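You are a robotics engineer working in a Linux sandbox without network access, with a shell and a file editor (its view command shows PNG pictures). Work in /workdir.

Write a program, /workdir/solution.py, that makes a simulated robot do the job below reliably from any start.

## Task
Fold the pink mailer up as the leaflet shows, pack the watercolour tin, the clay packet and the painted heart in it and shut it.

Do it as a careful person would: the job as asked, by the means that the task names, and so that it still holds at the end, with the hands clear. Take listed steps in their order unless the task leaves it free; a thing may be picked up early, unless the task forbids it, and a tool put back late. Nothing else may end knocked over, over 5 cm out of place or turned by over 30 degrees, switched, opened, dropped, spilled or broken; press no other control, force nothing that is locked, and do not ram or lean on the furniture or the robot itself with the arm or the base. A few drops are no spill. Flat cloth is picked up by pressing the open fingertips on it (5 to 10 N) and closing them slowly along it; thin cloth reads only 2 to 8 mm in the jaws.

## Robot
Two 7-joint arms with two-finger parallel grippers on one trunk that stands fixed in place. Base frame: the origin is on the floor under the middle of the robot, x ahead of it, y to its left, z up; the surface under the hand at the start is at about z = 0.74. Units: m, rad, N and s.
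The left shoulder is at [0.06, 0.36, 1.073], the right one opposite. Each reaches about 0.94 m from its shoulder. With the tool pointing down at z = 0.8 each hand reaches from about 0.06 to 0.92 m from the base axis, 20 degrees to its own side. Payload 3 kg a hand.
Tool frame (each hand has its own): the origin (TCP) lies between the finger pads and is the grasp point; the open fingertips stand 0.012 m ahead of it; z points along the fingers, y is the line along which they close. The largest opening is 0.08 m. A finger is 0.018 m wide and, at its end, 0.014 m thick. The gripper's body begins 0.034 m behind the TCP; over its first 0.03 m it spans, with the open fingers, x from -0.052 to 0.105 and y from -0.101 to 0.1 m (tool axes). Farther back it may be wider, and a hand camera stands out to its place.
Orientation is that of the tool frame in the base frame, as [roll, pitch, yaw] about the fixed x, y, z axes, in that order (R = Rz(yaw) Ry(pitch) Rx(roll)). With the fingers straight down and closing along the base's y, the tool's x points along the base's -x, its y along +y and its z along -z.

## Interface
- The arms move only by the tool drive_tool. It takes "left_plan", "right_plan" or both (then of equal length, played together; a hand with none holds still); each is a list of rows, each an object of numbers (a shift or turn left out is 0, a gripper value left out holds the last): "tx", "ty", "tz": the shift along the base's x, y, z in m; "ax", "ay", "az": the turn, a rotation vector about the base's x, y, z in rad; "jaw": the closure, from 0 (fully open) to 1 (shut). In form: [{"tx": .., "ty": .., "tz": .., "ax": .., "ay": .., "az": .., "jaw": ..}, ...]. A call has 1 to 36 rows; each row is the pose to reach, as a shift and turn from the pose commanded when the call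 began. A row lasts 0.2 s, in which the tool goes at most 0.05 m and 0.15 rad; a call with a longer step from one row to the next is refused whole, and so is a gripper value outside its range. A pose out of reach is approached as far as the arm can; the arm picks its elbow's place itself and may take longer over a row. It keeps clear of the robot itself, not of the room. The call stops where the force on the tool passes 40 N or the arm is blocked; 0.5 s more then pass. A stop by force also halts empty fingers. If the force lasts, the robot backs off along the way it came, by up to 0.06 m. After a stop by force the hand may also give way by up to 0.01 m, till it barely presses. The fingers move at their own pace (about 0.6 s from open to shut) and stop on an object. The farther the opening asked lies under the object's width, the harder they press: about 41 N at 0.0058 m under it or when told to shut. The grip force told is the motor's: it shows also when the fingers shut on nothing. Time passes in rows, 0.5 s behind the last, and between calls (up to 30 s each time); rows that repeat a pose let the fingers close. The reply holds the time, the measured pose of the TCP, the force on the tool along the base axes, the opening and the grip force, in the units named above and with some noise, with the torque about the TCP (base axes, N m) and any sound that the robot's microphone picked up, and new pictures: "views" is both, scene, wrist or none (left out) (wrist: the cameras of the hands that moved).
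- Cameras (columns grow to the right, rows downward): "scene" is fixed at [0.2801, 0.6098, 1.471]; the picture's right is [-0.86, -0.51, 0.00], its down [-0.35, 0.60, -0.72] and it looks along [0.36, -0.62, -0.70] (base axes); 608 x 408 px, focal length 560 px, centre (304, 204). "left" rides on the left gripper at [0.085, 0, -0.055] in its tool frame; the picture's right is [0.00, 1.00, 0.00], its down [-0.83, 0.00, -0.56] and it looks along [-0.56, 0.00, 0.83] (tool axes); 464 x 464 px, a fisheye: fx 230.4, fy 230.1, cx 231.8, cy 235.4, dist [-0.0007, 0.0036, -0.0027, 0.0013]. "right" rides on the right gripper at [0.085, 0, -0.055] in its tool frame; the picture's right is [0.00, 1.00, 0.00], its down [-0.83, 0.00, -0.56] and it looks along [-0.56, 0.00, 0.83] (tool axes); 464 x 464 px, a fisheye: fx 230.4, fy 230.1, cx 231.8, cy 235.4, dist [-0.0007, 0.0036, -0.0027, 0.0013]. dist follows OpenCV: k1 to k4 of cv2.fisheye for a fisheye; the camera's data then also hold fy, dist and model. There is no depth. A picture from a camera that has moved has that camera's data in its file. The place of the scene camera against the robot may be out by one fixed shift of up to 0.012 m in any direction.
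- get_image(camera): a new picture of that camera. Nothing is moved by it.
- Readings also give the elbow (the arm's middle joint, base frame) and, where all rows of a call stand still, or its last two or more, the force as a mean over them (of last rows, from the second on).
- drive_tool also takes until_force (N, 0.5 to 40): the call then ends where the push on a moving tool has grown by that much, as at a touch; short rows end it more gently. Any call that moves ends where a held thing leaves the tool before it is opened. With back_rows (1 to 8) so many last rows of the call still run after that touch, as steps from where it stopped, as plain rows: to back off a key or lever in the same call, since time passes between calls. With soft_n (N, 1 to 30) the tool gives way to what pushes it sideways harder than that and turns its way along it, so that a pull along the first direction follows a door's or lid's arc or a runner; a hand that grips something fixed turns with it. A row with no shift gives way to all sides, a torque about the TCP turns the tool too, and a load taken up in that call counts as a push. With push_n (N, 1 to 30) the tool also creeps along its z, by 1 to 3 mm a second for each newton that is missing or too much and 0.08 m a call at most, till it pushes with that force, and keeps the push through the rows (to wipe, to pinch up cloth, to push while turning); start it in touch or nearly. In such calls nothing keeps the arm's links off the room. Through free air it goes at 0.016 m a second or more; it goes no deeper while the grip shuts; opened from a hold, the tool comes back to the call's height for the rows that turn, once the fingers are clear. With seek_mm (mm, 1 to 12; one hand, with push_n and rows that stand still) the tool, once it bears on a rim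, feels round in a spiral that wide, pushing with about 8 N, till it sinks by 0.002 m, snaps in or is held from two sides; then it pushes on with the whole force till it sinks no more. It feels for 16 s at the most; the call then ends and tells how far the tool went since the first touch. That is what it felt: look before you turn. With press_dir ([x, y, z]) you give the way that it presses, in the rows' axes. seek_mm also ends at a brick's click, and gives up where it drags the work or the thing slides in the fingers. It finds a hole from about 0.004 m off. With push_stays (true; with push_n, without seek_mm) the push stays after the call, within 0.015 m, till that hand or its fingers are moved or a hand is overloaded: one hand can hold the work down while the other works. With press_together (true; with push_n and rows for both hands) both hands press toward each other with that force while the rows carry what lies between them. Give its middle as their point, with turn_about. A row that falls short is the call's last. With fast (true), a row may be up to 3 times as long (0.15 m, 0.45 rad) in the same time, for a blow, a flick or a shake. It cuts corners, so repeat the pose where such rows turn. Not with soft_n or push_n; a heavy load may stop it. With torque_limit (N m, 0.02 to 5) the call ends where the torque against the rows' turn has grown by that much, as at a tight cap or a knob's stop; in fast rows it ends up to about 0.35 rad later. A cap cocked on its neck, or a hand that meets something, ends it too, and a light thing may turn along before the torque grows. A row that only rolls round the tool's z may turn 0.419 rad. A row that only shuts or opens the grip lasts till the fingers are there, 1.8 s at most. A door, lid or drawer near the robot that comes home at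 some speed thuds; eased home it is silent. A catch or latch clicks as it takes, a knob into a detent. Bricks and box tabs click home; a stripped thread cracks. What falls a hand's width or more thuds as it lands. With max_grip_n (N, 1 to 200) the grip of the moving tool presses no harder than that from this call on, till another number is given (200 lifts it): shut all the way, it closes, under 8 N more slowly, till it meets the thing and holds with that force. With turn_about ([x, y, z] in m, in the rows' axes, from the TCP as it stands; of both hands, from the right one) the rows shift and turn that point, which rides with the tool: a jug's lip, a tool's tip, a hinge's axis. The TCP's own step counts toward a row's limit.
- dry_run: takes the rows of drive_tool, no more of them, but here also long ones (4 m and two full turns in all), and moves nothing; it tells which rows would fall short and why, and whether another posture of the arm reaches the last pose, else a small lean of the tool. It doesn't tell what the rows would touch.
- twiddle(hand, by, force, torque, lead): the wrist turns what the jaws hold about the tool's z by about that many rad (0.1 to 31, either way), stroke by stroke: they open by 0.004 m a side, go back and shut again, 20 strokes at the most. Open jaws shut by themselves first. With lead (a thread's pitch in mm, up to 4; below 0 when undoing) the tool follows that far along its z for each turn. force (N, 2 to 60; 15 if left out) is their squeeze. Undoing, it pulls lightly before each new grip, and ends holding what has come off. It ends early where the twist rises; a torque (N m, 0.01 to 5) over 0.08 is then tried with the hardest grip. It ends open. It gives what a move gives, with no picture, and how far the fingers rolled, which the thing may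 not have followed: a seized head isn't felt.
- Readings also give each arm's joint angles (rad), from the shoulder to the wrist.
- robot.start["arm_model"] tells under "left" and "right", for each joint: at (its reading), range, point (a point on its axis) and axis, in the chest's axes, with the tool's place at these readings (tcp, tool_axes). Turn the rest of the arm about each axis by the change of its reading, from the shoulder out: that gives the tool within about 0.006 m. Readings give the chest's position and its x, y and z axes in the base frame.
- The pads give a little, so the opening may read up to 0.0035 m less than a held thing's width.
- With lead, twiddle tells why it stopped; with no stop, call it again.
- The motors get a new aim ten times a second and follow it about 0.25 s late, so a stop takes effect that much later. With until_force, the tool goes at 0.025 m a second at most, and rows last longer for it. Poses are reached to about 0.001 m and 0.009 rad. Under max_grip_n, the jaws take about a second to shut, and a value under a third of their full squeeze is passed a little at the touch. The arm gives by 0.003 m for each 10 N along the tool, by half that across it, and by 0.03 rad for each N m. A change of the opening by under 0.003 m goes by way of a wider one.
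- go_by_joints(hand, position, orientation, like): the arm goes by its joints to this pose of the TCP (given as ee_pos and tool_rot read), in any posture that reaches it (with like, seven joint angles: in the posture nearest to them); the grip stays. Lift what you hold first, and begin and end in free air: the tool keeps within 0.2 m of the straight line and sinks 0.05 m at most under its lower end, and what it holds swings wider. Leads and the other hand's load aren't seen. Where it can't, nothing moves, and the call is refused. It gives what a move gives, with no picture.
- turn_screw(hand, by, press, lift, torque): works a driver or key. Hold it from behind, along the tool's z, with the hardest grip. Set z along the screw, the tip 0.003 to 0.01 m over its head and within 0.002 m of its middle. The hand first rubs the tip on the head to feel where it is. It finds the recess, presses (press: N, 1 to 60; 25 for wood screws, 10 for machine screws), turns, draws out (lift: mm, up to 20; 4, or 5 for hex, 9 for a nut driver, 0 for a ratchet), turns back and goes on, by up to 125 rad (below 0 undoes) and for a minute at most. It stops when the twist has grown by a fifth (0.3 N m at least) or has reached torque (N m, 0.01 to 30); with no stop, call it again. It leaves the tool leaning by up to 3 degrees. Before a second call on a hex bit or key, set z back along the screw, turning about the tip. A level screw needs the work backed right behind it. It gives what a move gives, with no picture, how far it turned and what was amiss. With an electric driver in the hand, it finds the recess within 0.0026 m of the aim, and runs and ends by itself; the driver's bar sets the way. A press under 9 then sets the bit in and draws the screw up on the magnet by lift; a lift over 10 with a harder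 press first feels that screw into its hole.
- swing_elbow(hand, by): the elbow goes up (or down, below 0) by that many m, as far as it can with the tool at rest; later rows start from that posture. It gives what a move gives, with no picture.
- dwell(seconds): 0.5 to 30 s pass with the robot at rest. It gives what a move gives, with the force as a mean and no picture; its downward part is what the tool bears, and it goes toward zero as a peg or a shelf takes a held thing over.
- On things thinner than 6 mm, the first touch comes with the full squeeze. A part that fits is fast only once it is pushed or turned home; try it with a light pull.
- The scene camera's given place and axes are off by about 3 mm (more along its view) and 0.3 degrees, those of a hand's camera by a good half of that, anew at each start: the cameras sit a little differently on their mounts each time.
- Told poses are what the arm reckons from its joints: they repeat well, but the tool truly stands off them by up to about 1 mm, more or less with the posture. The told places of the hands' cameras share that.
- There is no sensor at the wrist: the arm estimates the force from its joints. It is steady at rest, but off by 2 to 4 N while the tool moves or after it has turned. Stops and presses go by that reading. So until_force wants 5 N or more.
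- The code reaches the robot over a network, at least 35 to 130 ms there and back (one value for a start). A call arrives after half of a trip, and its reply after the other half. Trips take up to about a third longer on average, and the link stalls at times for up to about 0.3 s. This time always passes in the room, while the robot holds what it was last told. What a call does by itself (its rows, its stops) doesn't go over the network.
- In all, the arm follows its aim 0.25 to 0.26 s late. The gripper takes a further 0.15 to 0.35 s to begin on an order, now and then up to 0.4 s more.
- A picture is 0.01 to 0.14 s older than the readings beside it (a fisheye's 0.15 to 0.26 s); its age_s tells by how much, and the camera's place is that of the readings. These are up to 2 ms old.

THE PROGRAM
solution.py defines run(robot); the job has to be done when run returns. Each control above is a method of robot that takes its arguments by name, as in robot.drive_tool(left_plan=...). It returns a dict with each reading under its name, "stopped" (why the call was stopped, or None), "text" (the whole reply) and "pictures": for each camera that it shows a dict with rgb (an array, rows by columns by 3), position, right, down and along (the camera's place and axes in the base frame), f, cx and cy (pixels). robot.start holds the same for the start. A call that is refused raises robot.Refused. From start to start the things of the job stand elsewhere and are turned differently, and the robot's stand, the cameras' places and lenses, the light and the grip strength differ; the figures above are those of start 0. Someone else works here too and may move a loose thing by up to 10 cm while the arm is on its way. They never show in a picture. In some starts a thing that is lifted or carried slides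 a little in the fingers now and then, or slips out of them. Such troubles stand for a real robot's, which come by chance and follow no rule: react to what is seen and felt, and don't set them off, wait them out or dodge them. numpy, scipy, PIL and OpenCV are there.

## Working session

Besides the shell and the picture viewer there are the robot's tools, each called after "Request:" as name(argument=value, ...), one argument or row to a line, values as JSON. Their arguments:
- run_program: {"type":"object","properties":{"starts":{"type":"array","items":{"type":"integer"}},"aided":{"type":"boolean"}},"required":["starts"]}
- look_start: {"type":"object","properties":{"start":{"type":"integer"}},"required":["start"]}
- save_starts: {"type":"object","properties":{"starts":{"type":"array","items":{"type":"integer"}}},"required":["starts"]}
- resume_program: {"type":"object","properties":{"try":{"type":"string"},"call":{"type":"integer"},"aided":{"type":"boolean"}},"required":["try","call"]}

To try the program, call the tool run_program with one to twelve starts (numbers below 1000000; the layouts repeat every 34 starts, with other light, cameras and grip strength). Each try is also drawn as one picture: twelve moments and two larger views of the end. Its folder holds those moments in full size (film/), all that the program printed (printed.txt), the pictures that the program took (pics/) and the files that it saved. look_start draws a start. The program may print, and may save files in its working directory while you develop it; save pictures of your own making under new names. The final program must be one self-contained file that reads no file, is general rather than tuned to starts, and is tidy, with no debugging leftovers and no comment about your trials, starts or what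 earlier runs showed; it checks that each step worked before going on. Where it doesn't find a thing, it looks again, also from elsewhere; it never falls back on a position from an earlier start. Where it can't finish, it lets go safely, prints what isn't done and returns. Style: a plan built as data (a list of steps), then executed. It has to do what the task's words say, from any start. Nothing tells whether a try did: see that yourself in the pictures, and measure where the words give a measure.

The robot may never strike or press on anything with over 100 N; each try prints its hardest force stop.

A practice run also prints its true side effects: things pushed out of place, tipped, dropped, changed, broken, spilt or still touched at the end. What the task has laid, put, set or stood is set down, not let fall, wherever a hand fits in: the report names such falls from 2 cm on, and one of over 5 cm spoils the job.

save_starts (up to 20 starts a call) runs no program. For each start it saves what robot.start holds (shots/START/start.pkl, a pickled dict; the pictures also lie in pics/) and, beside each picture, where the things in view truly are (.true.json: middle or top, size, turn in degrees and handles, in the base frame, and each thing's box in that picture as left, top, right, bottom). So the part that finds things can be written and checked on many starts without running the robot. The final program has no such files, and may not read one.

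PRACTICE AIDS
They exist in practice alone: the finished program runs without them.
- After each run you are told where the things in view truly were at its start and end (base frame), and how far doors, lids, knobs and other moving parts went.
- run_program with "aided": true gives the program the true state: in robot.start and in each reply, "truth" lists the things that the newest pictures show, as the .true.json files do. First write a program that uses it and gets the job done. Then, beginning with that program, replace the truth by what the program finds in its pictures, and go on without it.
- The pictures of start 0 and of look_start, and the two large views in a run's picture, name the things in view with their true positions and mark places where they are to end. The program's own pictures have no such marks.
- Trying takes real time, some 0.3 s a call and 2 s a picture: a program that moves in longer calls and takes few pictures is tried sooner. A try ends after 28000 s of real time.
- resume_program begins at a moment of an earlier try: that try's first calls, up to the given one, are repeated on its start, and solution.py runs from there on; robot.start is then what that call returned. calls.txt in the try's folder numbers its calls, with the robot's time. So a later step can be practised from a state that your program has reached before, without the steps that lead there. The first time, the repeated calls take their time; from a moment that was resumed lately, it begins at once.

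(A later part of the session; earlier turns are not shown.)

Request:
run_program(
  starts=[100,101,102,103,104,105,106,108,109,110,111,112],
  aided=true,
)

```text
start 100: the program ran to its end; ended at 641 s after 322 calls; force stops 0; side effects: none; picture: runs/041_start100/film.png
truly, at the start (base frame, m): pink mailer middle [0.563, 0.158, 0.741], turned -95.0 degrees; watercolour tin middle [0.693, -0.209, 0.754], turned -78.0 degrees; pink mailer inside top [0.567, 0.158, 0.743], turned -95.0 degrees; clay packet middle [0.609, -0.221, 0.754], turned -87.0 degrees; painted heart middle [0.524, -0.233, 0.754], turned -72.0 degrees; pink mailer left outer wall middle [0.572, 0.277, 0.741], turned to -0.0 degrees (shut 90.0, open 0.0); pink mailer left front ear middle [0.488, 0.273, 0.741], turned to -0.0 degrees (shut 90.0, open 0.0); pink mailer left wall top middle [0.575, 0.312, 0.741], turned to 0.0 degrees (shut 90.0, open 0.0); pink mailer front wall middle [0.478, 0.165, 0.741], turned to 0.0 degrees (shut 90.0, open 0.0); pink mailer left back ear middle [0.655, 0.259, 0.741], turned to 0.0 degrees (shut 90.0, open 0.0); pink mailer back wall middle [0.648, 0.151, 0.741], turned to -0.0 degrees (shut 90.0, open 0.0); pink mailer left inner wall middle [0.578, 0.346, 0.741], turned to 0.0 degrees (shut 90.0, open 0.0); gift board middle [0.609, -0.221, 0.743], turned -82.0 degrees; pink mailer left lid wing middle [0.74, 0.244, 0.741], turned to 0.0 degrees (shut 90.0, open 0.0); pink mailer right outer wall middle [0.553, 0.038, 0.741], turned to -0.0 degrees (shut 90.0, open 0.0); pink mailer right front ear middle [0.47, 0.056, 0.741], turned to -0.0 degrees (shut 90.0, open 0.0)
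truly, at the end (base frame, m): pink mailer middle [0.513, 0.159, 0.741], turned -92.0 degrees; pink mailer left wall top middle [0.516, 0.244, 0.805], turned to 88.1 degrees (shut 90.0, open 0.0); pink mailer right wall top middle [0.51, 0.074, 0.805], turned to 88.5 degrees (shut 90.0, open 0.0); pink mailer left outer wall middle [0.516, 0.248, 0.773], turned to 89.6 degrees (shut 90.0, open 0.0); pink mailer right outer wall middle [0.51, 0.071, 0.773], turned to 89.6 degrees (shut 90.0, open 0.0); pink mailer left lid wing middle [0.517, 0.236, 0.779], turned to 89.0 degrees (shut 90.0, open 0.0); pink mailer left inner wall middle [0.516, 0.24, 0.774], turned to 91.3 degrees (shut 90.0, open 0.0); pink mailer right inner wall middle [0.51, 0.078, 0.774], turned to 90.9 degrees (shut 90.0, open 0.0); pink mailer lid middle [0.513, 0.159, 0.802], turned to 91.3 degrees (shut 90.0, open 0.0); gift board middle [0.609, -0.221, 0.743], turned -82.0 degrees; pink mailer tuck flap middle [0.462, 0.161, 0.772], turned to 88.3 degrees (shut 90.0, open 0.0); pink mailer front wall middle [0.457, 0.161, 0.773], turned to 86.5 degrees (shut 90.0, open 0.0); yellow napkin middle [0.858, 0.531, 0.764], its own corners [[0.891, 0.517, 0.744], [0.93, 0.454, 0.751], [0.776, 0.581, 0.741], [0.87, 0.596, 0.74]], 21% lying open
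truly, parts that move: pink mailer left outer wall turns from 90 (shut) to 0 (open) degrees: -0 at the start, -0.1 to 90.4 on the way, 89.6 at the end; pink mailer left front ear turns from 90 (shut) to 0 (open) degrees: -0 at the start, -6.7 to 129.2 on the way, 89.4 at the end; pink mailer left wall top turns from 90 (shut) to 0 (open) degrees: 0 at the start, -0.6 to 93.5 on the way, 88.1 at the end; pink mailer front wall turns from 90 (shut) to 0 (open) degrees: 0 at the start, 0 to 139.7 on the way, 86.5 at the end; pink mailer left back ear turns from 90 (shut) to 0 (open) degrees: 0 at the start, -1.3 to 126.4 on the way, 89.4 at the end; pink mailer back wall turns from 90 (shut) to 0 (open) degrees: -0 at the start, -0 to 91.2 on the way, 91.2 at the end; pink mailer left inner wall turns from 90 (shut) to 0 (open) degrees: 0 at the start, 0 to 105.9 on the way, 91.3 at the end; pink mailer left lid wing turns from 90 (shut) to 0 (open) degrees: 0 at the start, -0.6 to 132.6 on the way, 89 at the end

start 101: the program ran to its end; ended at 698 s after 338 calls; force stops 0; side effects: none; picture: runs/041_start101/film.png
truly, at the start (base frame, m): pink mailer middle [0.639, 0.203, 0.741], turned -91.0 degrees; watercolour tin middle [0.741, -0.205, 0.754], turned -81.0 degrees; pink mailer inside top [0.643, 0.203, 0.743], turned -91.0 degrees; clay packet middle [0.656, -0.212, 0.754], turned -90.0 degrees; painted heart middle [0.57, -0.219, 0.754], turned -75.0 degrees; pink mailer front wall middle [0.553, 0.204, 0.741], turned to 0.0 degrees (shut 90.0, open 0.0); pink mailer left front ear middle [0.556, 0.313, 0.741], turned to -0.0 degrees (shut 90.0, open 0.0); pink mailer right front ear middle [0.553, 0.095, 0.741], turned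 to -0.0 degrees (shut 90.0, open 0.0); pink mailer left outer wall middle [0.64, 0.323, 0.741], turned to -0.0 degrees (shut 90.0, open 0.0); pink mailer left wall top middle [0.64, 0.358, 0.741], turned to 0.0 degrees (shut 90.0, open 0.0); gift board middle [0.656, -0.212, 0.743], turned -85.0 degrees; pink mailer left inner wall middle [0.641, 0.392, 0.741], turned to 0.0 degrees (shut 90.0, open 0.0); pink mailer right outer wall middle [0.637, 0.083, 0.741], turned to -0.0 degrees (shut 90.0, open 0.0); pink mailer back wall middle [0.724, 0.202, 0.741], turned to -0.0 degrees (shut 90.0, open 0.0); pink mailer left back ear middle [0.724, 0.311, 0.741], turned to 0.0 degrees (shut 90.0, open 0.0); pink mailer right wall top middle [0.637, 0.048, 0.741], turned to 0.0 degrees (shut 90.0, open 0.0)
truly, at the end (base frame, m): pink mailer right wall top middle [0.554, 0.091, 0.805], turned to 88.5 degrees (shut 90.0, open 0.0); pink mailer left wall top middle [0.554, 0.261, 0.805], turned to 88.4 degrees (shut 90.0, open 0.0); pink mailer right outer wall middle [0.554, 0.087, 0.773], turned to 89.6 degrees (shut 90.0, open 0.0); pink mailer left outer wall middle [0.554, 0.265, 0.773], turned to 89.6 degrees (shut 90.0, open 0.0); pink mailer right inner wall middle [0.554, 0.095, 0.774], turned to 90.8 degrees (shut 90.0, open 0.0); pink mailer left inner wall middle [0.554, 0.257, 0.774], turned to 90.9 degrees (shut 90.0, open 0.0); pink mailer lid middle [0.554, 0.176, 0.802], turned to 91.3 degrees (shut 90.0, open 0.0); gift board middle [0.656, -0.212, 0.743], turned -85.0 degrees; pink mailer front wall middle [0.498, 0.176, 0.773], turned to 86.8 degrees (shut 90.0, open 0.0); yellow napkin middle [0.908, 0.581, 0.764], its own corners [[0.941, 0.567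, 0.744], [0.98, 0.504, 0.751], [0.826, 0.631, 0.741], [0.92, 0.646, 0.74]], 21% lying open
truly, parts that move: pink mailer front wall turns from 90 (shut) to 0 (open) degrees: 0 at the start, 0 to 140 on the way, 86.8 at the end; pink mailer left front ear turns from 90 (shut) to 0 (open) degrees: -0 at the start, -7.3 to 130.6 on the way, 89.4 at the end; pink mailer right front ear turns from 90 (shut) to 0 (open) degrees: -0 at the start, -7.3 to 131.1 on the way, 89.4 at the end; pink mailer left outer wall turns from 90 (shut) to 0 (open) degrees: -0 at the start, -0 to 90.4 on the way, 89.6 at the end; pink mailer left wall top turns from 90 (shut) to 0 (open) degrees: 0 at the start, -0.6 to 95.9 on the way, 88.4 at the end; pink mailer left inner wall turns from 90 (shut) to 0 (open) degrees: 0 at the start, 0 to 107.3 on the way, 90.9 at the end; pink mailer right outer wall turns from 90 (shut) to 0 (open) degrees: -0 at the start, -0 to 90.4 on the way, 89.6 at the end; pink mailer back wall turns from 90 (shut) to 0 (open) degrees: -0 at the start, -0 to 91.2 on the way, 91.2 at the end

start 102: the program ran to its end; ended at 639 s after 314 calls; force stops 0; side effects: none; picture: runs/041_start102/film.png
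truly, at the start (base frame, m): pink mailer middle [0.563, 0.075, 0.741], turned -90.0 degrees; watercolour tin middle [0.635, -0.308, 0.754], turned -91.0 degrees; pink mailer inside top [0.567, 0.075, 0.743], turned -90.0 degrees; clay packet middle [0.55, -0.301, 0.754], turned -100.0 degrees; painted heart middle [0.465, -0.294, 0.754], turned -85.0 degrees; gift board middle [0.55, -0.301, 0.743], turned -95.0 degrees; pink mailer left outer wall middle [0.563, 0.195, 0.741], turned to -0.0 degrees (shut 90.0, open 0.0); pink mailer left back ear middle [0.647, 0.184, 0.741], turned to 0.0 degrees (shut 90.0, open 0.0); pink mailer left wall top middle [0.563, 0.23, 0.741], turned to 0.0 degrees (shut 90.0, open 0.0); pink mailer left inner wall middle [0.563, 0.264, 0.741], turned to 0.0 degrees (shut 90.0, open 0.0); pink mailer back wall middle [0.649, 0.075, 0.741], turned to -0.0 degrees (shut 90.0, open 0.0); pink mailer left front ear middle [0.479, 0.184, 0.741], turned to -0.0 degrees (shut 90.0, open 0.0); pink mailer left lid wing middle [0.733, 0.175, 0.741], turned to 0.0 degrees (shut 90.0, open 0.0); pink mailer front wall middle [0.478, 0.075, 0.741], turned to 0.0 degrees (shut 90.0, open 0.0); pink mailer lid middle [0.732, 0.075, 0.741], turned to -0.0 degrees (shut 90.0, open 0.0); tallest stem middle [0.555, -0.658, 0.827], turned -90.0 degrees
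truly, at the end (base frame, m): pink mailer middle [0.487, 0.112, 0.741], turned -89.0 degrees; pink mailer right wall top middle [0.488, 0.026, 0.805], turned to 87.4 degrees (shut 90.0, open 0.0); pink mailer left wall top middle [0.485, 0.197, 0.805], turned to 88.8 degrees (shut 90.0, open 0.0); pink mailer right outer wall middle [0.488, 0.023, 0.773], turned to 89.6 degrees (shut 90.0, open 0.0); pink mailer right lid wing middle [0.487, 0.034, 0.783], turned to 88.9 degrees (shut 90.0, open 0.0); pink mailer left outer wall middle [0.485, 0.2, 0.773], turned to 89.6 degrees (shut 90.0, open 0.0); pink mailer left lid wing middle [0.485, 0.189, 0.783], turned to 88.9 degrees (shut 90.0, open 0.0); pink mailer lid middle [0.487, 0.112, 0.806], turned to 87.2 degrees (shut 90.0, open 0.0); gift board middle [0.55, -0.301, 0.743], turned -95.0 degrees; pink mailer front wall middle [0.431, 0.111, 0.773], turned to 87.2 degrees (shut 90.0, open 0.0); yellow napkin middle [0.808, 0.481, 0.764], its own corners [[0.841, 0.467, 0.744], [0.88, 0.404, 0.751], [0.726, 0.531, 0.741], [0.82, 0.546, 0.74]], 21% lying open
truly, parts that move: pink mailer left outer wall turns from 90 (shut) to 0 (open) degrees: -0 at the start, -0.2 to 90.4 on the way, 89.6 at the end; pink mailer left back ear turns from 90 (shut) to 0 (open) degrees: 0 at the start, -1.4 to 124.9 on the way, 89.4 at the end; pink mailer left wall top turns from 90 (shut) to 0 (open) degrees: 0 at the start, -0.6 to 91.4 on the way, 88.8 at the end; pink mailer left inner wall turns from 90 (shut) to 0 (open) degrees: 0 at the start, 0 to 106.4 on the way, 90.6 at the end; pink mailer back wall turns from 90 (shut) to 0 (open) degrees: -0 at the start, -0 to 91.2 on the way, 91.2 at the end; pink mailer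 left front ear turns from 90 (shut) to 0 (open) degrees: -0 at the start, -8.8 to 127.5 on the way, 89.4 at the end; pink mailer left lid wing turns from 90 (shut) to 0 (open) degrees: 0 at the start, -1.1 to 129 on the way, 88.9 at the end; pink mailer front wall turns from 90 (shut) to 0 (open) degrees: 0 at the start, 0 to 140.7 on the way, 87.2 at the end

start 103: the program ran to its end; ended at 630 s after 316 calls; force stops 0; side effects: none; picture: runs/041_start103/film.png
truly, at the start (base frame, m): pink mailer middle [0.643, 0.204, 0.741], turned -91.0 degrees; watercolour tin middle [0.735, -0.188, 0.754], turned -88.0 degrees; pink mailer inside top [0.647, 0.204, 0.743], turned -91.0 degrees; clay packet middle [0.65, -0.186, 0.754], turned -97.0 degrees; painted heart middle [0.564, -0.184, 0.754], turned -82.0 degrees; pink mailer left outer wall middle [0.645, 0.324, 0.741], turned to -0.0 degrees (shut 90.0, open 0.0); pink mailer left wall top middle [0.646, 0.359, 0.741], turned to 0.0 degrees (shut 90.0, open 0.0); pink mailer left front ear middle [0.561, 0.314, 0.741], turned to -0.0 degrees (shut 90.0, open 0.0); pink mailer left back ear middle [0.729, 0.311, 0.741], turned to 0.0 degrees (shut 90.0, open 0.0); pink mailer left inner wall middle [0.647, 0.393, 0.741], turned to 0.0 degrees (shut 90.0, open 0.0); pink mailer front wall middle [0.558, 0.206, 0.741], turned to 0.0 degrees (shut 90.0, open 0.0); pink mailer back wall middle [0.729, 0.202, 0.741], turned to -0.0 degrees (shut 90.0, open 0.0); gift board middle [0.65, -0.186, 0.743], turned -92.0 degrees; pink mailer left lid wing middle [0.814, 0.301, 0.741], turned to 0.0 degrees (shut 90.0, open 0.0); pink mailer lid middle [0.812, 0.201, 0.741], turned to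 -0.0 degrees (shut 90.0, open 0.0); pink mailer right outer wall middle [0.641, 0.084, 0.741], turned to -0.0 degrees (shut 90.0, open 0.0)
truly, at the end (base frame, m): pink mailer left wall top middle [0.553, 0.277, 0.805], turned to 89.2 degrees (shut 90.0, open 0.0); pink mailer right wall top middle [0.557, 0.106, 0.805], turned to 88.6 degrees (shut 90.0, open 0.0); pink mailer left outer wall middle [0.553, 0.28, 0.773], turned to 89.6 degrees (shut 90.0, open 0.0); pink mailer right outer wall middle [0.557, 0.103, 0.773], turned to 89.6 degrees (shut 90.0, open 0.0); pink mailer left inner wall middle [0.553, 0.273, 0.774], turned to 90.1 degrees (shut 90.0, open 0.0); pink mailer right inner wall middle [0.556, 0.11, 0.774], turned to 90.7 degrees (shut 90.0, open 0.0); gift board middle [0.65, -0.186, 0.743], turned -92.0 degrees; pink mailer lid middle [0.555, 0.192, 0.802], turned to 91.3 degrees (shut 90.0, open 0.0); pink mailer tuck flap middle [0.503, 0.191, 0.772], turned to 88.2 degrees (shut 90.0, open 0.0); pink mailer front wall middle [0.499, 0.19, 0.773], turned to 86.4 degrees (shut 90.0, open 0.0); yellow napkin middle [0.908, 0.581, 0.764], its own corners [[0.941, 0.567, 0.744], [0.98, 0.504, 0.751], [0.826, 0.631, 0.741], [0.92, 0.646, 0.74]], 21% lying open
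truly, parts that move: pink mailer left outer wall turns from 90 (shut) to 0 (open) degrees: -0 at the start, -0 to 90.4 on the way, 89.6 at the end; pink mailer left wall top turns from 90 (shut) to 0 (open) degrees: 0 at the start, -0.6 to 93.3 on the way, 89.2 at the end; pink mailer left front ear turns from 90 (shut) to 0 (open) degrees: -0 at the start, -8.5 to 134.7 on the way, 89.4 at the end; pink mailer left back ear turns from 90 (shut) to 0 (open) degrees: 0 at the start, -1.4 to 125.6 on the way, 89.5 at the end; pink mailer left inner wall turns from 90 (shut) to 0 (open) degrees: 0 at the start, 0 to 100.6 on the way, 90.1 at the end; pink mailer front wall turns from 90 (shut) to 0 (open) degrees: 0 at the start, 0 to 140.6 on the way, 86.4 at the end; pink mailer back wall turns from 90 (shut) to 0 (open) degrees: -0 at the start, -0 to 91.2 on the way, 91.2 at the end; pink mailer left lid wing turns from 90 (shut) to 0 (open) degrees: 0 at the start, -0.6 to 132.2 on the way, 89 at the end

start 104: the program ran to its end; ended at 618 s after 296 calls; force stops 0; side effects: none; picture: runs/041_start104/film.png
truly, at the start (base frame, m): pink mailer middle [0.567, 0.205, 0.741], turned -94.0 degrees; watercolour tin middle [0.683, -0.214, 0.754], turned -85.0 degrees; pink mailer inside top [0.571, 0.204, 0.743], turned -94.0 degrees; clay packet middle [0.598, -0.216, 0.754], turned -94.0 degrees; painted heart middle [0.512, -0.218, 0.754], turned -79.0 degrees; pink mailer front wall middle [0.482, 0.211, 0.741], turned to 0.0 degrees (shut 90.0, open 0.0); pink mailer left outer wall middle [0.576, 0.324, 0.741], turned to -0.0 degrees (shut 90.0, open 0.0); pink mailer back wall middle [0.652, 0.198, 0.741], turned to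 -0.0 degrees (shut 90.0, open 0.0); pink mailer left front ear middle [0.491, 0.32, 0.741], turned to -0.0 degrees (shut 90.0, open 0.0); pink mailer left back ear middle [0.659, 0.307, 0.741], turned to 0.0 degrees (shut 90.0, open 0.0); pink mailer left wall top middle [0.579, 0.359, 0.741], turned to 0.0 degrees (shut 90.0, open 0.0); pink mailer right outer wall middle [0.558, 0.085, 0.741], turned to -0.0 degrees (shut 90.0, open 0.0); pink mailer right front ear middle [0.475, 0.103, 0.741], turned to -0.0 degrees (shut 90.0, open 0.0); pink mailer left inner wall middle [0.581, 0.393, 0.741], turned to 0.0 degrees (shut 90.0, open 0.0); pink mailer right back ear middle [0.643, 0.09, 0.741], turned to 0.0 degrees (shut 90.0, open 0.0); pink mailer right wall top middle [0.555, 0.05, 0.741], turned to 0.0 degrees (shut 90.0, open 0.0)
truly, at the end (base frame, m): pink mailer right wall top middle [0.509, 0.076, 0.805], turned to 87.7 degrees (shut 90.0, open 0.0); pink mailer left wall top middle [0.509, 0.246, 0.805], turned to 89.2 degrees (shut 90.0, open 0.0); pink mailer right outer wall middle [0.509, 0.073, 0.773], turned to 89.6 degrees (shut 90.0, open 0.0); pink mailer left outer wall middle [0.509, 0.25, 0.773], turned to 89.6 degrees (shut 90.0, open 0.0); pink mailer right inner wall middle [0.509, 0.08, 0.774], turned to 91.6 degrees (shut 90.0, open 0.0); pink mailer left inner wall middle [0.509, 0.242, 0.774], turned to 90.2 degrees (shut 90.0, open 0.0); gift board middle [0.598, -0.216, 0.743], turned -89.0 degrees; pink mailer lid middle [0.509, 0.161, 0.802], turned to 91.3 degrees (shut 90.0, open 0.0); pink mailer tuck flap middle [0.457, 0.161, 0.772], turned to 88.2 degrees (shut 90.0, open 0.0); pink mailer front wall middle [0.453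, 0.161, 0.773], turned to 86.3 degrees (shut 90.0, open 0.0); yellow napkin middle [0.858, 0.581, 0.764], its own corners [[0.891, 0.567, 0.744], [0.93, 0.504, 0.751], [0.776, 0.631, 0.741], [0.87, 0.646, 0.74]], 21% lying open
truly, parts that move: pink mailer front wall turns from 90 (shut) to 0 (open) degrees: 0 at the start, 0 to 140.2 on the way, 86.3 at the end; pink mailer left outer wall turns from 90 (shut) to 0 (open) degrees: -0 at the start, -0.2 to 90.4 on the way, 89.6 at the end; pink mailer back wall turns from 90 (shut) to 0 (open) degrees: -0 at the start, -0 to 91.2 on the way, 91.2 at the end; pink mailer left front ear turns from 90 (shut) to 0 (open) degrees: -0 at the start, -7.6 to 127.7 on the way, 89.4 at the end; pink mailer left back ear turns from 90 (shut) to 0 (open) degrees: 0 at the start, -1.4 to 126.2 on the way, 89.5 at the end; pink mailer left wall top turns from 90 (shut) to 0 (open) degrees: 0 at the start, -0.5 to 94.6 on the way, 89.2 at the end; pink mailer right outer wall turns from 90 (shut) to 0 (open) degrees: -0 at the start, -0.2 to 90.3 on the way, 89.6 at the end; pink mailer right front ear turns from 90 (shut) to 0 (open) degrees: -0 at the start, -7.6 to 129.8 on the way, 89.4 at the end

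start 105: the program ran to its end; ended at 631 s after 298 calls; force stops 0; side effects: none; picture: runs/041_start105/film.png
truly, at the start (base frame, m): pink mailer middle [0.529, 0.211, 0.741], turned -85.0 degrees; watercolour tin middle [0.63, -0.186, 0.754], turned -91.0 degrees; pink mailer inside top [0.533, 0.212, 0.743], turned -85.0 degrees; clay packet middle [0.545, -0.179, 0.754], turned -100.0 degrees; painted heart middle [0.459, -0.172, 0.754], turned -85.0 degrees; gift board middle [0.545, -0.179, 0.743], turned -95.0 degrees; pink mailer left back ear middle [0.604, 0.326, 0.741], turned to 0.0 degrees (shut 90.0, open 0.0); pink mailer right inner wall middle [0.544, 0.023, 0.741], turned to 0.0 degrees (shut 90.0, open 0.0); pink mailer left outer wall middle [0.519, 0.331, 0.741], turned to -0.0 degrees (shut 90.0, open 0.0); pink mailer back wall middle [0.614, 0.218, 0.741], turned to -0.0 degrees (shut 90.0, open 0.0); pink mailer left wall top middle [0.517, 0.366, 0.741], turned to 0.0 degrees (shut 90.0, open 0.0); pink mailer left lid wing middle [0.69, 0.325, 0.741], turned to 0.0 degrees (shut 90.0, open 0.0); pink mailer left inner wall middle [0.514, 0.4, 0.741], turned to 0.0 degrees (shut 90.0, open 0.0); pink mailer right wall top middle [0.541, 0.057, 0.741], turned to 0.0 degrees (shut 90.0, open 0.0); pink mailer lid middle [0.698, 0.225, 0.741], turned to -0.0 degrees (shut 90.0, open 0.0); pink mailer left front ear middle [0.436, 0.313, 0.741], turned to -0.0 degrees (shut 90.0, open 0.0)
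truly, at the end (base frame, m): pink mailer right wall top middle [0.501, 0.119, 0.805], turned to 88.3 degrees (shut 90.0, open 0.0); pink mailer left wall top middle [0.49, 0.289, 0.805], turned to 87.9 degrees (shut 90.0, open 0.0); pink mailer right outer wall middle [0.502, 0.116, 0.773], turned to 89.6 degrees (shut 90.0, open 0.0); pink mailer left outer wall middle [0.49, 0.293, 0.773], turned to 89.6 degrees (shut 90.0, open 0.0); pink mailer right inner wall middle [0.501, 0.123, 0.774], turned to 91.1 degrees (shut 90.0, open 0.0); pink mailer left inner wall middle [0.49, 0.286, 0.774], turned to 91.4 degrees (shut 90.0, open 0.0); gift board middle [0.545, -0.179, 0.743], turned -95.0 degrees; pink mailer lid middle [0.496, 0.204, 0.802], turned to 91.3 degrees (shut 90.0, open 0.0); pink mailer front wall middle [0.44, 0.201, 0.773], turned to 86.7 degrees (shut 90.0, open 0.0); yellow napkin middle [0.808, 0.581, 0.764], its own corners [[0.841, 0.567, 0.744], [0.88, 0.504, 0.751], [0.726, 0.631, 0.741], [0.82, 0.646, 0.74]], 21% lying open
truly, parts that move: pink mailer left back ear turns from 90 (shut) to 0 (open) degrees: 0 at the start, -1.4 to 125.7 on the way, 89.5 at the end; pink mailer right inner wall turns from 90 (shut) to 0 (open) degrees: 0 at the start, 0 to 109.4 on the way, 91.1 at the end; pink mailer left outer wall turns from 90 (shut) to 0 (open) degrees: -0 at the start, -0 to 90.4 on the way, 89.6 at the end; pink mailer back wall turns from 90 (shut) to 0 (open) degrees: -0 at the start, -0 to 91.3 on the way, 91.2 at the end; pink mailer left wall top turns from 90 (shut) to 0 (open) degrees: 0 at the start, -0.6 to 93.2 on the way, 87.9 at the end; pink mailer left lid wing turns from 90 (shut) to 0 (open) degrees: 0 at the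 start, -0.5 to 129 on the way, 89 at the end; pink mailer left inner wall turns from 90 (shut) to 0 (open) degrees: 0 at the start, 0 to 101.5 on the way, 91.4 at the end; pink mailer right wall top turns from 90 (shut) to 0 (open) degrees: 0 at the start, -1.2 to 97.5 on the way, 88.3 at the end

start 106: the program crashed; ended at 493 s after 257 calls; force stops 0; side effects: none; picture: runs/041_start106/film.png
truly, at the start (base frame, m): pink mailer middle [0.563, 0.075, 0.741], turned -90.0 degrees; watercolour tin middle [0.652, -0.256, 0.754], turned -87.0 degrees; pink mailer inside top [0.567, 0.075, 0.743], turned -90.0 degrees; clay packet middle [0.567, -0.254, 0.754], turned -96.0 degrees; painted heart middle [0.482, -0.253, 0.754], turned -81.0 degrees; gift board middle [0.567, -0.254, 0.743], turned -91.0 degrees; pink mailer front wall middle [0.478, 0.075, 0.741], turned to 0.0 degrees (shut 90.0, open 0.0); pink mailer right inner wall middle [0.563, -0.114, 0.741], turned to 0.0 degrees (shut 90.0, open 0.0); pink mailer left front ear middle [0.479, 0.184, 0.741], turned to -0.0 degrees (shut 90.0, open 0.0); pink mailer right front ear middle [0.479, -0.034, 0.741], turned to -0.0 degrees (shut 90.0, open 0.0); pink mailer right wall top middle [0.563, -0.08, 0.741], turned to 0.0 degrees (shut 90.0, open 0.0); pink mailer left outer wall middle [0.563, 0.195, 0.741], turned to -0.0 degrees (shut 90.0, open 0.0); pink mailer right outer wall middle [0.563, -0.045, 0.741], turned to -0.0 degrees (shut 90.0, open 0.0); pink mailer back wall middle [0.649, 0.075, 0.741], turned to -0.0 degrees (shut 90.0, open 0.0); pink mailer left wall top middle [0.563, 0.23, 0.741], turned to 0.0 degrees (shut 90.0, open 0.0); pink mailer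 left back ear middle [0.647, 0.184, 0.741], turned to 0.0 degrees (shut 90.0, open 0.0)
truly, at the end (base frame, m): pink mailer middle [0.53, 0.31, 0.741], turned -93.0 degrees; watercolour tin middle [0.498, 0.139, 0.748], turned 3.0 degrees; pink mailer inside top [0.534, 0.309, 0.743], turned -93.0 degrees; clay packet middle [0.567, -0.254, 0.754], turned -96.0 degrees; painted heart middle [0.482, -0.253, 0.754], turned -81.0 degrees; pink mailer tuck flap middle [0.508, 0.31, 0.909], turned to 1.1 degrees (shut 90.0, open 0.0); pink mailer lid middle [0.558, 0.308, 0.846], turned to 42.7 degrees (shut 90.0, open 0.0); pink mailer left lid wing middle [0.564, 0.408, 0.847], turned to -5.6 degrees (shut 90.0, open 0.0); pink mailer left wall top middle [0.534, 0.395, 0.804], turned to 92.1 degrees (shut 90.0, open 0.0); pink mailer right lid wing middle [0.554, 0.208, 0.847], turned to -3.2 degrees (shut 90.0, open 0.0); pink mailer front wall middle [0.474, 0.312, 0.773], turned to 86.5 degrees (shut 90.0, open 0.0); pink mailer right wall top middle [0.526, 0.224, 0.804], turned to 93.8 degrees (shut 90.0, open 0.0); pink mailer left inner wall middle [0.534, 0.391, 0.773], turned to 87.3 degrees (shut 90.0, open 0.0); pink mailer left outer wall middle [0.534, 0.398, 0.773], turned to 89.5 degrees (shut 90.0, open 0.0); pink mailer right front ear middle [0.494, 0.226, 0.773], turned to 89.4 degrees (shut 90.0, open 0.0); pink mailer back wall middle [0.587, 0.307, 0.773], turned to 84.9 degrees (shut 90.0, open 0.0)
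truly, parts that move: pink mailer front wall turns from 90 (shut) to 0 (open) degrees: 0 at the start, 0 to 139.9 on the way, 86.5 at the end; pink mailer right inner wall turns from 90 (shut) to 0 (open) degrees: 0 at the start, -0.2 to 108.3 on the way, 85.5 at the end; pink mailer left front ear turns from 90 (shut) to 0 (open) degrees: -0 at the start, -7.1 to 125.9 on the way, 89.4 at the end; pink mailer right front ear turns from 90 (shut) to 0 (open) degrees: -0 at the start, -7.1 to 129.2 on the way, 89.4 at the end; pink mailer right wall top turns from 90 (shut) to 0 (open) degrees: 0 at the start, -0.6 to 97.5 on the way, 93.8 at the end; pink mailer left outer wall turns from 90 (shut) to 0 (open) degrees: -0 at the start, -0.1 to 90.4 on the way, 89.5 at the end; pink mailer right outer wall turns from 90 (shut) to 0 (open) degrees: -0 at the start, -0.1 to 90.4 on the way, 89.5 at the end; pink mailer back wall turns from 90 (shut) to 0 (open) degrees: -0 at the start, -0 to 91.1 on the way, 84.9 at the end
Traceback (most recent call last):
  File "solution.py", line 1140, in run
    try: carry_out(job,action,args,result); break
         ~~~~~~~~~^^^^^^^^^^^^^^^^^^^^^^^^
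  File "solution.py", line 1069, in carry_out
    job.look({name: usual for name, (_, usual, _) in result.items() if usual is not None})
    ~~~~~~~~^^^^^^^^^^^^^^^^^^^^^^^^^^^^^^^^^^^^^^^^^^^^^^^^^^^^^^^^^^^^^^^^^^^^^^^^^^^^^^
  File "solution.py", line 546, in look
    raise Trouble('the mailer is not to be seen as it should be')
<run_path>.Trouble: the mailer is not to be seen as it should be

During handling of the above exception, another exception occurred:

Traceback (most recent call last):
  File "solution.py", line 1144, in run
    if i: job.look({n:job.shape[n] for n in result or {}})
          ~~~~~~~~^^^^^^^^^^^^^^^^^^^^^^^^^^^^^^^^^^^^^^^^
  File "solution.py", line 546, in look
    raise Trouble('the mailer is not to be seen as it should be')
<run_path>.Trouble: the mailer is not to be seen as it should be

start 108: the program ran to its end; ended at 643 s after 304 calls; force stops 0; side effects: none; picture: runs/041_start108/film.png
truly, at the start (base frame, m): pink mailer middle [0.622, 0.159, 0.741], turned -83.0 degrees; watercolour tin middle [0.736, -0.222, 0.754], turned -90.0 degrees; pink mailer inside top [0.626, 0.159, 0.743], turned -83.0 degrees; clay packet middle [0.651, -0.216, 0.754], turned -99.0 degrees; painted heart middle [0.565, -0.21, 0.754], turned -84.0 degrees; pink mailer left front ear middle [0.524, 0.256, 0.741], turned to -0.0 degrees (shut 90.0, open 0.0); pink mailer left outer wall middle [0.606, 0.278, 0.741], turned to -0.0 degrees (shut 90.0, open 0.0); gift board middle [0.651, -0.216, 0.743], turned -94.0 degrees; pink mailer left wall top middle [0.602, 0.312, 0.741], turned to 0.0 degrees (shut 90.0, open 0.0); pink mailer front wall middle [0.537, 0.148, 0.741], turned to 0.0 degrees (shut 90.0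, open 0.0); pink mailer left inner wall middle [0.597, 0.346, 0.741], turned to 0.0 degrees (shut 90.0, open 0.0); pink mailer left back ear middle [0.691, 0.277, 0.741], turned to 0.0 degrees (shut 90.0, open 0.0); pink mailer back wall middle [0.707, 0.17, 0.741], turned to -0.0 degrees (shut 90.0, open 0.0); flower centre middle [0.543, -0.535, 0.747], turned 0.0 degrees; flower centre middle [0.597, -0.535, 0.747], turned 0.0 degrees; pink mailer right front ear middle [0.552, 0.04, 0.741], turned to -0.0 degrees (shut 90.0, open 0.0)
truly, at the end (base frame, m): pink mailer right wall top middle [0.573, 0.076, 0.805], turned to 88.8 degrees (shut 90.0, open 0.0); pink mailer left wall top middle [0.558, 0.246, 0.805], turned to 89.1 degrees (shut 90.0, open 0.0); pink mailer right outer wall middle [0.573, 0.073, 0.773], turned to 89.6 degrees (shut 90.0, open 0.0); pink mailer left outer wall middle [0.558, 0.249, 0.773], turned to 89.6 degrees (shut 90.0, open 0.0); pink mailer right inner wall middle [0.573, 0.08, 0.774], turned to 90.6 degrees (shut 90.0, open 0.0); pink mailer left inner wall middle [0.558, 0.242, 0.774], turned to 90.3 degrees (shut 90.0, open 0.0); gift board middle [0.651, -0.216, 0.743], turned -94.0 degrees; pink mailer lid middle [0.566, 0.161, 0.802], turned to 91.3 degrees (shut 90.0, open 0.0); pink mailer tuck flap middle [0.514, 0.156, 0.772], turned to 88.3 degrees (shut 90.0, open 0.0); pink mailer front wall middle [0.51, 0.156, 0.773], turned to 87.0 degrees (shut 90.0, open 0.0); yellow napkin middle [0.908, 0.531, 0.764], its own corners [[0.941, 0.517, 0.744], [0.98, 0.454, 0.751], [0.826, 0.581, 0.741], [0.92, 0.596, 0.74]], 21% lying open
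truly, parts that move: pink mailer left front ear turns from 90 (shut) to 0 (open) degrees: -0 at the start, -7 to 129.8 on the way, 89.4 at the end; pink mailer left outer wall turns from 90 (shut) to 0 (open) degrees: -0 at the start, -0.1 to 90.4 on the way, 89.6 at the end; pink mailer left wall top turns from 90 (shut) to 0 (open) degrees: 0 at the start, -0.5 to 95.2 on the way, 89.1 at the end; pink mailer front wall turns from 90 (shut) to 0 (open) degrees: 0 at the start, 0 to 139.9 on the way, 87 at the end; pink mailer left inner wall turns from 90 (shut) to 0 (open) degrees: 0 at the start, 0 to 106.2 on the way, 90.3 at the end; pink mailer left back ear turns from 90 (shut) to 0 (open) degrees: 0 at the start, -1.4 to 126.5 on the way, 89.5 at the end; pink mailer back wall turns from 90 (shut) to 0 (open) degrees: -0 at the start, -0 to 91.2 on the way, 91.2 at the end; pink mailer right front ear turns from 90 (shut) to 0 (open) degrees: -0 at the start, -7 to 131.4 on the way, 89.4 at the end

start 109: the program crashed; ended at 324 s after 166 calls; force stops 0; side effects: none; picture: runs/041_start109/film.png
truly, at the start (base frame, m): pink mailer middle [0.611, 0.209, 0.741], turned -92.0 degrees; watercolour tin middle [0.727, -0.196, 0.754], turned -84.0 degrees; pink mailer inside top [0.615, 0.209, 0.743], turned -92.0 degrees; clay packet middle [0.642, -0.199, 0.754], turned -93.0 degrees; painted heart middle [0.556, -0.202, 0.754], turned -78.0 degrees; pink mailer front wall middle [0.526, 0.212, 0.741], turned to 0.0 degrees (shut 90.0, open 0.0); pink mailer left front ear middle [0.531, 0.321, 0.741], turned to -0.0 degrees (shut 90.0, open 0.0); pink mailer left outer wall middle [0.615, 0.329, 0.741], turned to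 -0.0 degrees (shut 90.0, open 0.0); pink mailer right front ear middle [0.523, 0.104, 0.741], turned to -0.0 degrees (shut 90.0, open 0.0); pink mailer left wall top middle [0.616, 0.364, 0.741], turned to 0.0 degrees (shut 90.0, open 0.0); gift board middle [0.642, -0.199, 0.743], turned -88.0 degrees; pink mailer left inner wall middle [0.618, 0.398, 0.741], turned to 0.0 degrees (shut 90.0, open 0.0); pink mailer right outer wall middle [0.606, 0.089, 0.741], turned to -0.0 degrees (shut 90.0, open 0.0); pink mailer back wall middle [0.696, 0.206, 0.741], turned to -0.0 degrees (shut 90.0, open 0.0); pink mailer left back ear middle [0.699, 0.315, 0.741], turned to 0.0 degrees (shut 90.0, open 0.0); pink mailer right wall top middle [0.605, 0.055, 0.741], turned to 0.0 degrees (shut 90.0, open 0.0)
truly, at the end (base frame, m): pink mailer middle [0.486, 0.132, 0.794], turned -50.0 degrees; watercolour tin middle [0.727, -0.196, 0.754], turned -84.0 degrees; pink mailer inside top [0.488, 0.134, 0.791], turned -50.0 degrees; clay packet middle [0.642, -0.199, 0.754], turned -93.0 degrees; painted heart middle [0.556, -0.202, 0.754], turned -78.0 degrees; pink mailer right front ear middle [0.562, 0.08, 0.835], turned to 81.2 degrees (shut 90.0, open 0.0); pink mailer right wall top middle [0.607, 0.068, 0.806], turned to 53.0 degrees (shut 90.0, open 0.0); pink mailer right outer wall middle [0.574, 0.065, 0.8], turned to 50.7 degrees (shut 90.0, open 0.0); pink mailer front wall middle [0.499, 0.143, 0.857], turned to 83.6 degrees (shut 90.0, open 0.0); pink mailer right inner wall middle [0.597, 0.099, 0.809], turned to 58.2 degrees (shut 90.0, open 0.0); pink mailer left front ear middle [0.445, 0.218, 0.835], turned to 73.7 degrees (shut 90.0, open 0.0); pink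 mailer right back ear middle [0.577, 0.091, 0.765], turned to 76.0 degrees (shut 90.0, open 0.0); pink mailer left lid wing middle [0.519, 0.292, 0.742], turned to 1.0 degrees (shut 90.0, open 0.0); pink mailer left inner wall middle [0.365, 0.277, 0.794], turned to 0.6 degrees (shut 90.0, open 0.0); pink mailer left wall top middle [0.386, 0.251, 0.794], turned to 0.6 degrees (shut 90.0, open 0.0); pink mailer left outer wall middle [0.409, 0.224, 0.794], turned to 0.2 degrees (shut 90.0, open 0.0)
truly, parts that move: pink mailer front wall turns from 90 (shut) to 0 (open) degrees: 0 at the start, 0 to 139.8 on the way, 83.6 at the end; pink mailer left front ear turns from 90 (shut) to 0 (open) degrees: -0 at the start, -6.9 to 126.3 on the way, 73.7 at the end; pink mailer left outer wall turns from 90 (shut) to 0 (open) degrees: -0 at the start, -0 to 5.5 on the way, 0.2 at the end; pink mailer right front ear turns from 90 (shut) to 0 (open) degrees: -0 at the start, -6.9 to 131.6 on the way, 81.2 at the end; pink mailer left wall top turns from 90 (shut) to 0 (open) degrees: 0 at the start, -0.5 to 0.6 on the way, 0.6 at the end; pink mailer left inner wall turns from 90 (shut) to 0 (open) degrees: 0 at the start, 0 to 0.6 on the way, 0.6 at the end; pink mailer right outer wall turns from 90 (shut) to 0 (open) degrees: -0 at the start, -0.5 to 90.4 on the way, 50.7 at the end; pink mailer back wall turns from 90 (shut) to 0 (open) degrees: -0 at the start, -0 to 91.1 on the way, 82.2 at the end
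Traceback (most recent call last):
  File "solution.py", line 1140, in run
    try: carry_out(job,action,args,result); break
         ~~~~~~~~~^^^^^^^^^^^^^^^^^^^^^^^^
  File "solution.py", line 1067, in carry_out
    action(job, *arguments)
    ~~~~~~^^^^^^^^^^^^^^^^^
  File "solution.py", line 843, in fold_side
    lock_side(arms, side)
    ~~~~~~~~~^^^^^^^^^^^^
  File "solution.py", line 814, in lock_side
    arms.go(side, [nipping(width, lean, width) for width, lean in ((19, 2), (16, 4), (13, 6))], pace=5)
    ~~~~~~~^^^^^^^^^^^^^^^^^^^^^^^^^^^^^^^^^^^^^^^^^^^^^^^^^^^^^^^^^^^^^^^^^^^^^^^^^^^^^^^^^^^^^^^^^^^^
  File "solution.py", line 478, in go
    self.move(**{side: way}, **options)
    ~~~~~~~~~^^^^^^^^^^^^^^^^^^^^^^^^^^
  File "solution.py", line 473, in move
    raise Trouble(self.reply['stopped'] or 'a pose was out of reach')
<run_path>.Trouble: stopped in row 3 (right hand): the held thing left the tool; the commanded pose is now the measured one

During handling of the above exception, another exception occurred:

Traceback (most recent call last):
  File "solution.py", line 1144, in run
    if i: job.look({n:job.shape[n] for n in result or {}})
          ~~~~~~~~^^^^^^^^^^^^^^^^^^^^^^^^^^^^^^^^^^^^^^^^
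  File "solution.py", line 546, in look
    raise Trouble('the mailer is not to be seen as it should be')
<run_path>.Trouble: the mailer is not to be seen as it should be

start 110: the program crashed; ended at 331 s after 167 calls; force stops 0; side effects: none; picture: runs/041_start110/film.png
truly, at the start (base frame, m): pink mailer middle [0.563, 0.125, 0.741], turned -90.0 degrees; watercolour tin middle [0.639, -0.167, 0.754], turned -71.0 degrees; pink mailer inside top [0.567, 0.125, 0.743], turned -90.0 degrees; clay packet middle [0.556, -0.189, 0.754], turned -80.0 degrees; painted heart middle [0.474, -0.21, 0.754], turned -65.0 degrees; pink mailer left outer wall middle [0.563, 0.245, 0.741], turned to -0.0 degrees (shut 90.0, open 0.0); pink mailer left wall top middle [0.563, 0.28, 0.741], turned to 0.0 degrees (shut 90.0, open 0.0); pink mailer left front ear middle [0.479, 0.234, 0.741], turned to -0.0 degrees (shut 90.0, open 0.0); pink mailer left inner wall middle [0.563, 0.314, 0.741], turned to 0.0 degrees (shut 90.0, open 0.0); pink mailer left back ear middle [0.647, 0.234, 0.741], turned to 0.0 degrees (shut 90.0, open 0.0); pink mailer front wall middle [0.478, 0.125, 0.741], turned to 0.0 degrees (shut 90.0, open 0.0); gift board middle [0.556, -0.189, 0.743], turned -75.0 degrees; tallest stem middle [0.555, -0.608, 0.827], turned -90.0 degrees; flower centre middle [0.605, -0.535, 0.747], turned 0.0 degrees; tall stem middle [0.609, -0.608, 0.817], turned -90.0 degrees; flower centre middle [0.551, -0.535, 0.747], turned 0.0 degrees
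truly, at the end (base frame, m): pink mailer middle [0.429, 0.133, 0.794], turned -53.0 degrees; watercolour tin middle [0.639, -0.167, 0.754], turned -71.0 degrees; pink mailer inside top [0.431, 0.134, 0.791], turned -53.0 degrees; clay packet middle [0.556, -0.189, 0.754], turned -80.0 degrees; painted heart middle [0.474, -0.21, 0.754], turned -65.0 degrees; pink mailer right front ear middle [0.502, 0.077, 0.834], turned to 81.5 degrees (shut 90.0, open 0.0); pink mailer front wall middle [0.443, 0.143, 0.857], turned to 83.9 degrees (shut 90.0, open 0.0); pink mailer right outer wall middle [0.514, 0.061, 0.8], turned to 50.6 degrees (shut 90.0, open 0.0); pink mailer right wall top middle [0.547, 0.062, 0.806], turned to 52.6 degrees (shut 90.0, open 0.0); pink mailer right inner wall middle [0.538, 0.094, 0.809], turned to 58.1 degrees (shut 90.0, open 0.0); pink mailer right back ear middle [0.518, 0.086, 0.765], turned to 76.0 degrees (shut 90.0, open 0.0); pink mailer left front ear middle [0.393, 0.219, 0.835], turned to 74.7 degrees (shut 90.0, open 0.0); pink mailer left inner wall middle [0.315, 0.284, 0.794], turned to 0.4 degrees (shut 90.0, open 0.0); pink mailer left lid wing middle [0.47, 0.29, 0.742], turned to 0.5 degrees (shut 90.0, open 0.0); pink mailer left wall top middle [0.335, 0.256, 0.794], turned to 0.5 degrees (shut 90.0, open 0.0); pink mailer left outer wall middle [0.356, 0.228, 0.794], turned to 0.3 degrees (shut 90.0, open 0.0)
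truly, parts that move: pink mailer left outer wall turns from 90 (shut) to 0 (open) degrees: -0 at the start, -0.1 to 5.2 on the way, 0.3 at the end; pink mailer left wall top turns from 90 (shut) to 0 (open) degrees: 0 at the start, -0.6 to 1 on the way, 0.5 at the end; pink mailer left front ear turns from 90 (shut) to 0 (open) degrees: -0 at the start, -8.2 to 128.2 on the way, 74.7 at the end; pink mailer left inner wall turns from 90 (shut) to 0 (open) degrees: 0 at the start, 0 to 0.7 on the way, 0.4 at the end; pink mailer left back ear turns from 90 (shut) to 0 (open) degrees: 0 at the start, -1.3 to 129 on the way, 74.9 at the end; pink mailer front wall turns from 90 (shut) to 0 (open) degrees: 0 at the start, 0 to 140.4 on the way, 83.9 at the end; pink mailer back wall turns from 90 (shut) to 0 (open) degrees: -0 at the start, -0 to 90.5 on the way, 76.8 at the end; pink mailer right inner wall turns from 90 (shut) to 0 (open) degrees: 0 at the start, 0 to 102.1 on the way, 58.1 at the end
Traceback (most recent call last):
  File "solution.py", line 1140, in run
    try: carry_out(job,action,args,result); break
         ~~~~~~~~~^^^^^^^^^^^^^^^^^^^^^^^^
  File "solution.py", line 1067, in carry_out
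    action(job, *arguments)
    ~~~~~~^^^^^^^^^^^^^^^^^
  File "solution.py", line 843, in fold_side
    lock_side(arms, side)
    ~~~~~~~~~^^^^^^^^^^^^
  File "solution.py", line 814, in lock_side
    arms.go(side, [nipping(width, lean, width) for width, lean in ((19, 2), (16, 4), (13, 6))], pace=5)
    ~~~~~~~^^^^^^^^^^^^^^^^^^^^^^^^^^^^^^^^^^^^^^^^^^^^^^^^^^^^^^^^^^^^^^^^^^^^^^^^^^^^^^^^^^^^^^^^^^^^
  File "solution.py", line 478, in go
    self.move(**{side: way}, **options)
    ~~~~~~~~~^^^^^^^^^^^^^^^^^^^^^^^^^^
  File "solution.py", line 473, in move
    raise Trouble(self.reply['stopped'] or 'a pose was out of reach')
<run_path>.Trouble: stopped in row 3 (right hand): the held thing left the tool; the commanded pose is now the measured one

During handling of the above exception, another exception occurred:

Traceback (most recent call last):
  File "solution.py", line 1144, in run
    if i: job.look({n:job.shape[n] for n in result or {}})
          ~~~~~~~~^^^^^^^^^^^^^^^^^^^^^^^^^^^^^^^^^^^^^^^^
  File "solution.py", line 546, in look
    raise Trouble('the mailer is not to be seen as it should be')
<run_path>.Trouble: the mailer is not to be seen as it should be

start 111: the program crashed; ended at 329 s after 169 calls; force stops 0; side effects: none; picture: runs/041_start111/film.png
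truly, at the start (base frame, m): pink mailer middle [0.528, 0.169, 0.741], turned -93.0 degrees; watercolour tin middle [0.649, -0.207, 0.754], turned -96.0 degrees; pink mailer inside top [0.532, 0.169, 0.743], turned -93.0 degrees; clay packet middle [0.566, -0.192, 0.754], turned -105.0 degrees; painted heart middle [0.481, -0.178, 0.754], turned -90.0 degrees; pink mailer front wall middle [0.442, 0.173, 0.741], turned to 0.0 degrees (shut 90.0, open 0.0); pink mailer back wall middle [0.613, 0.165, 0.741], turned to -0.0 degrees (shut 90.0, open 0.0); pink mailer right outer wall middle [0.522, 0.049, 0.741], turned to -0.0 degrees (shut 90.0, open 0.0); pink mailer right front ear middle [0.439, 0.064, 0.741], turned to -0.0 degrees (shut 90.0, open 0.0); pink mailer left outer wall middle [0.533, 0.289, 0.741], turned to -0.0 degrees (shut 90.0, open 0.0); pink mailer right back ear middle [0.607, 0.056, 0.741], turned to 0.0 degrees (shut 90.0, open 0.0); pink mailer left front ear middle [0.448, 0.281, 0.741], turned to -0.0 degrees (shut 90.0, open 0.0); pink mailer right wall top middle [0.521, 0.014, 0.741], turned to 0.0 degrees (shut 90.0, open 0.0); pink mailer left back ear middle [0.616, 0.274, 0.741], turned to 0.0 degrees (shut 90.0, open 0.0); gift board middle [0.566, -0.192, 0.743], turned -100.0 degrees; pink mailer left wall top middle [0.534, 0.324, 0.741], turned to 0.0 degrees (shut 90.0, open 0.0)
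truly, at the end (base frame, m): pink mailer middle [0.409, 0.123, 0.794], turned -61.0 degrees; watercolour tin middle [0.649, -0.207, 0.754], turned -96.0 degrees; pink mailer inside top [0.411, 0.125, 0.79], turned -61.0 degrees; clay packet middle [0.566, -0.192, 0.754], turned -105.0 degrees; painted heart middle [0.481, -0.178, 0.754], turned -90.0 degrees; pink mailer right front ear middle [0.473, 0.058, 0.835], turned to 81.1 degrees (shut 90.0, open 0.0); pink mailer right wall top middle [0.516, 0.037, 0.806], turned to 52.9 degrees (shut 90.0, open 0.0); pink mailer right outer wall middle [0.483, 0.041, 0.8], turned to 50.4 degrees (shut 90.0, open 0.0); pink mailer front wall middle [0.424, 0.132, 0.857], turned to 83.5 degrees (shut 90.0, open 0.0); pink mailer right inner wall middle [0.512, 0.07, 0.809], turned to 57.6 degrees (shut 90.0, open 0.0); pink mailer right back ear middle [0.491, 0.065, 0.765], turned to 75.8 degrees (shut 90.0, open 0.0); pink mailer left front ear middle [0.385, 0.214, 0.835], turned to 76.2 degrees (shut 90.0, open 0.0); pink mailer left inner wall middle [0.317, 0.289, 0.794], turned to 0.6 degrees (shut 90.0, open 0.0); pink mailer left wall top middle [0.333, 0.258, 0.794], turned to 0.6 degrees (shut 90.0, open 0.0); pink mailer left lid wing middle [0.472, 0.274, 0.742], turned to 1.3 degrees (shut 90.0, open 0.0); pink mailer left outer wall middle [0.35, 0.228, 0.794], turned to -0.1 degrees (shut 90.0, open 0.0)
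truly, parts that move: pink mailer front wall turns from 90 (shut) to 0 (open) degrees: 0 at the start, 0 to 140.1 on the way, 83.5 at the end; pink mailer back wall turns from 90 (shut) to 0 (open) degrees: -0 at the start, -0 to 90.9 on the way, 83.9 at the end; pink mailer right outer wall turns from 90 (shut) to 0 (open) degrees: -0 at the start, -0.1 to 90.4 on the way, 50.4 at the end; pink mailer right front ear turns from 90 (shut) to 0 (open) degrees: -0 at the start, -7.4 to 128.3 on the way, 81.1 at the end; pink mailer left outer wall turns from 90 (shut) to 0 (open) degrees: -0 at the start, -0.1 to 5.7 on the way, -0.1 at the end; pink mailer right back ear turns from 90 (shut) to 0 (open) degrees: 0 at the start, -1.4 to 124.3 on the way, 75.8 at the end; pink mailer left front ear turns from 90 (shut) to 0 (open) degrees: -0 at the start, -7.4 to 130.7 on the way, 76.2 at the end; pink mailer right wall top turns from 90 (shut) to 0 (open) degrees: 0 at the start, -0.6 to 97.6 on the way, 52.9 at the end
Traceback (most recent call last):
  File "solution.py", line 1140, in run
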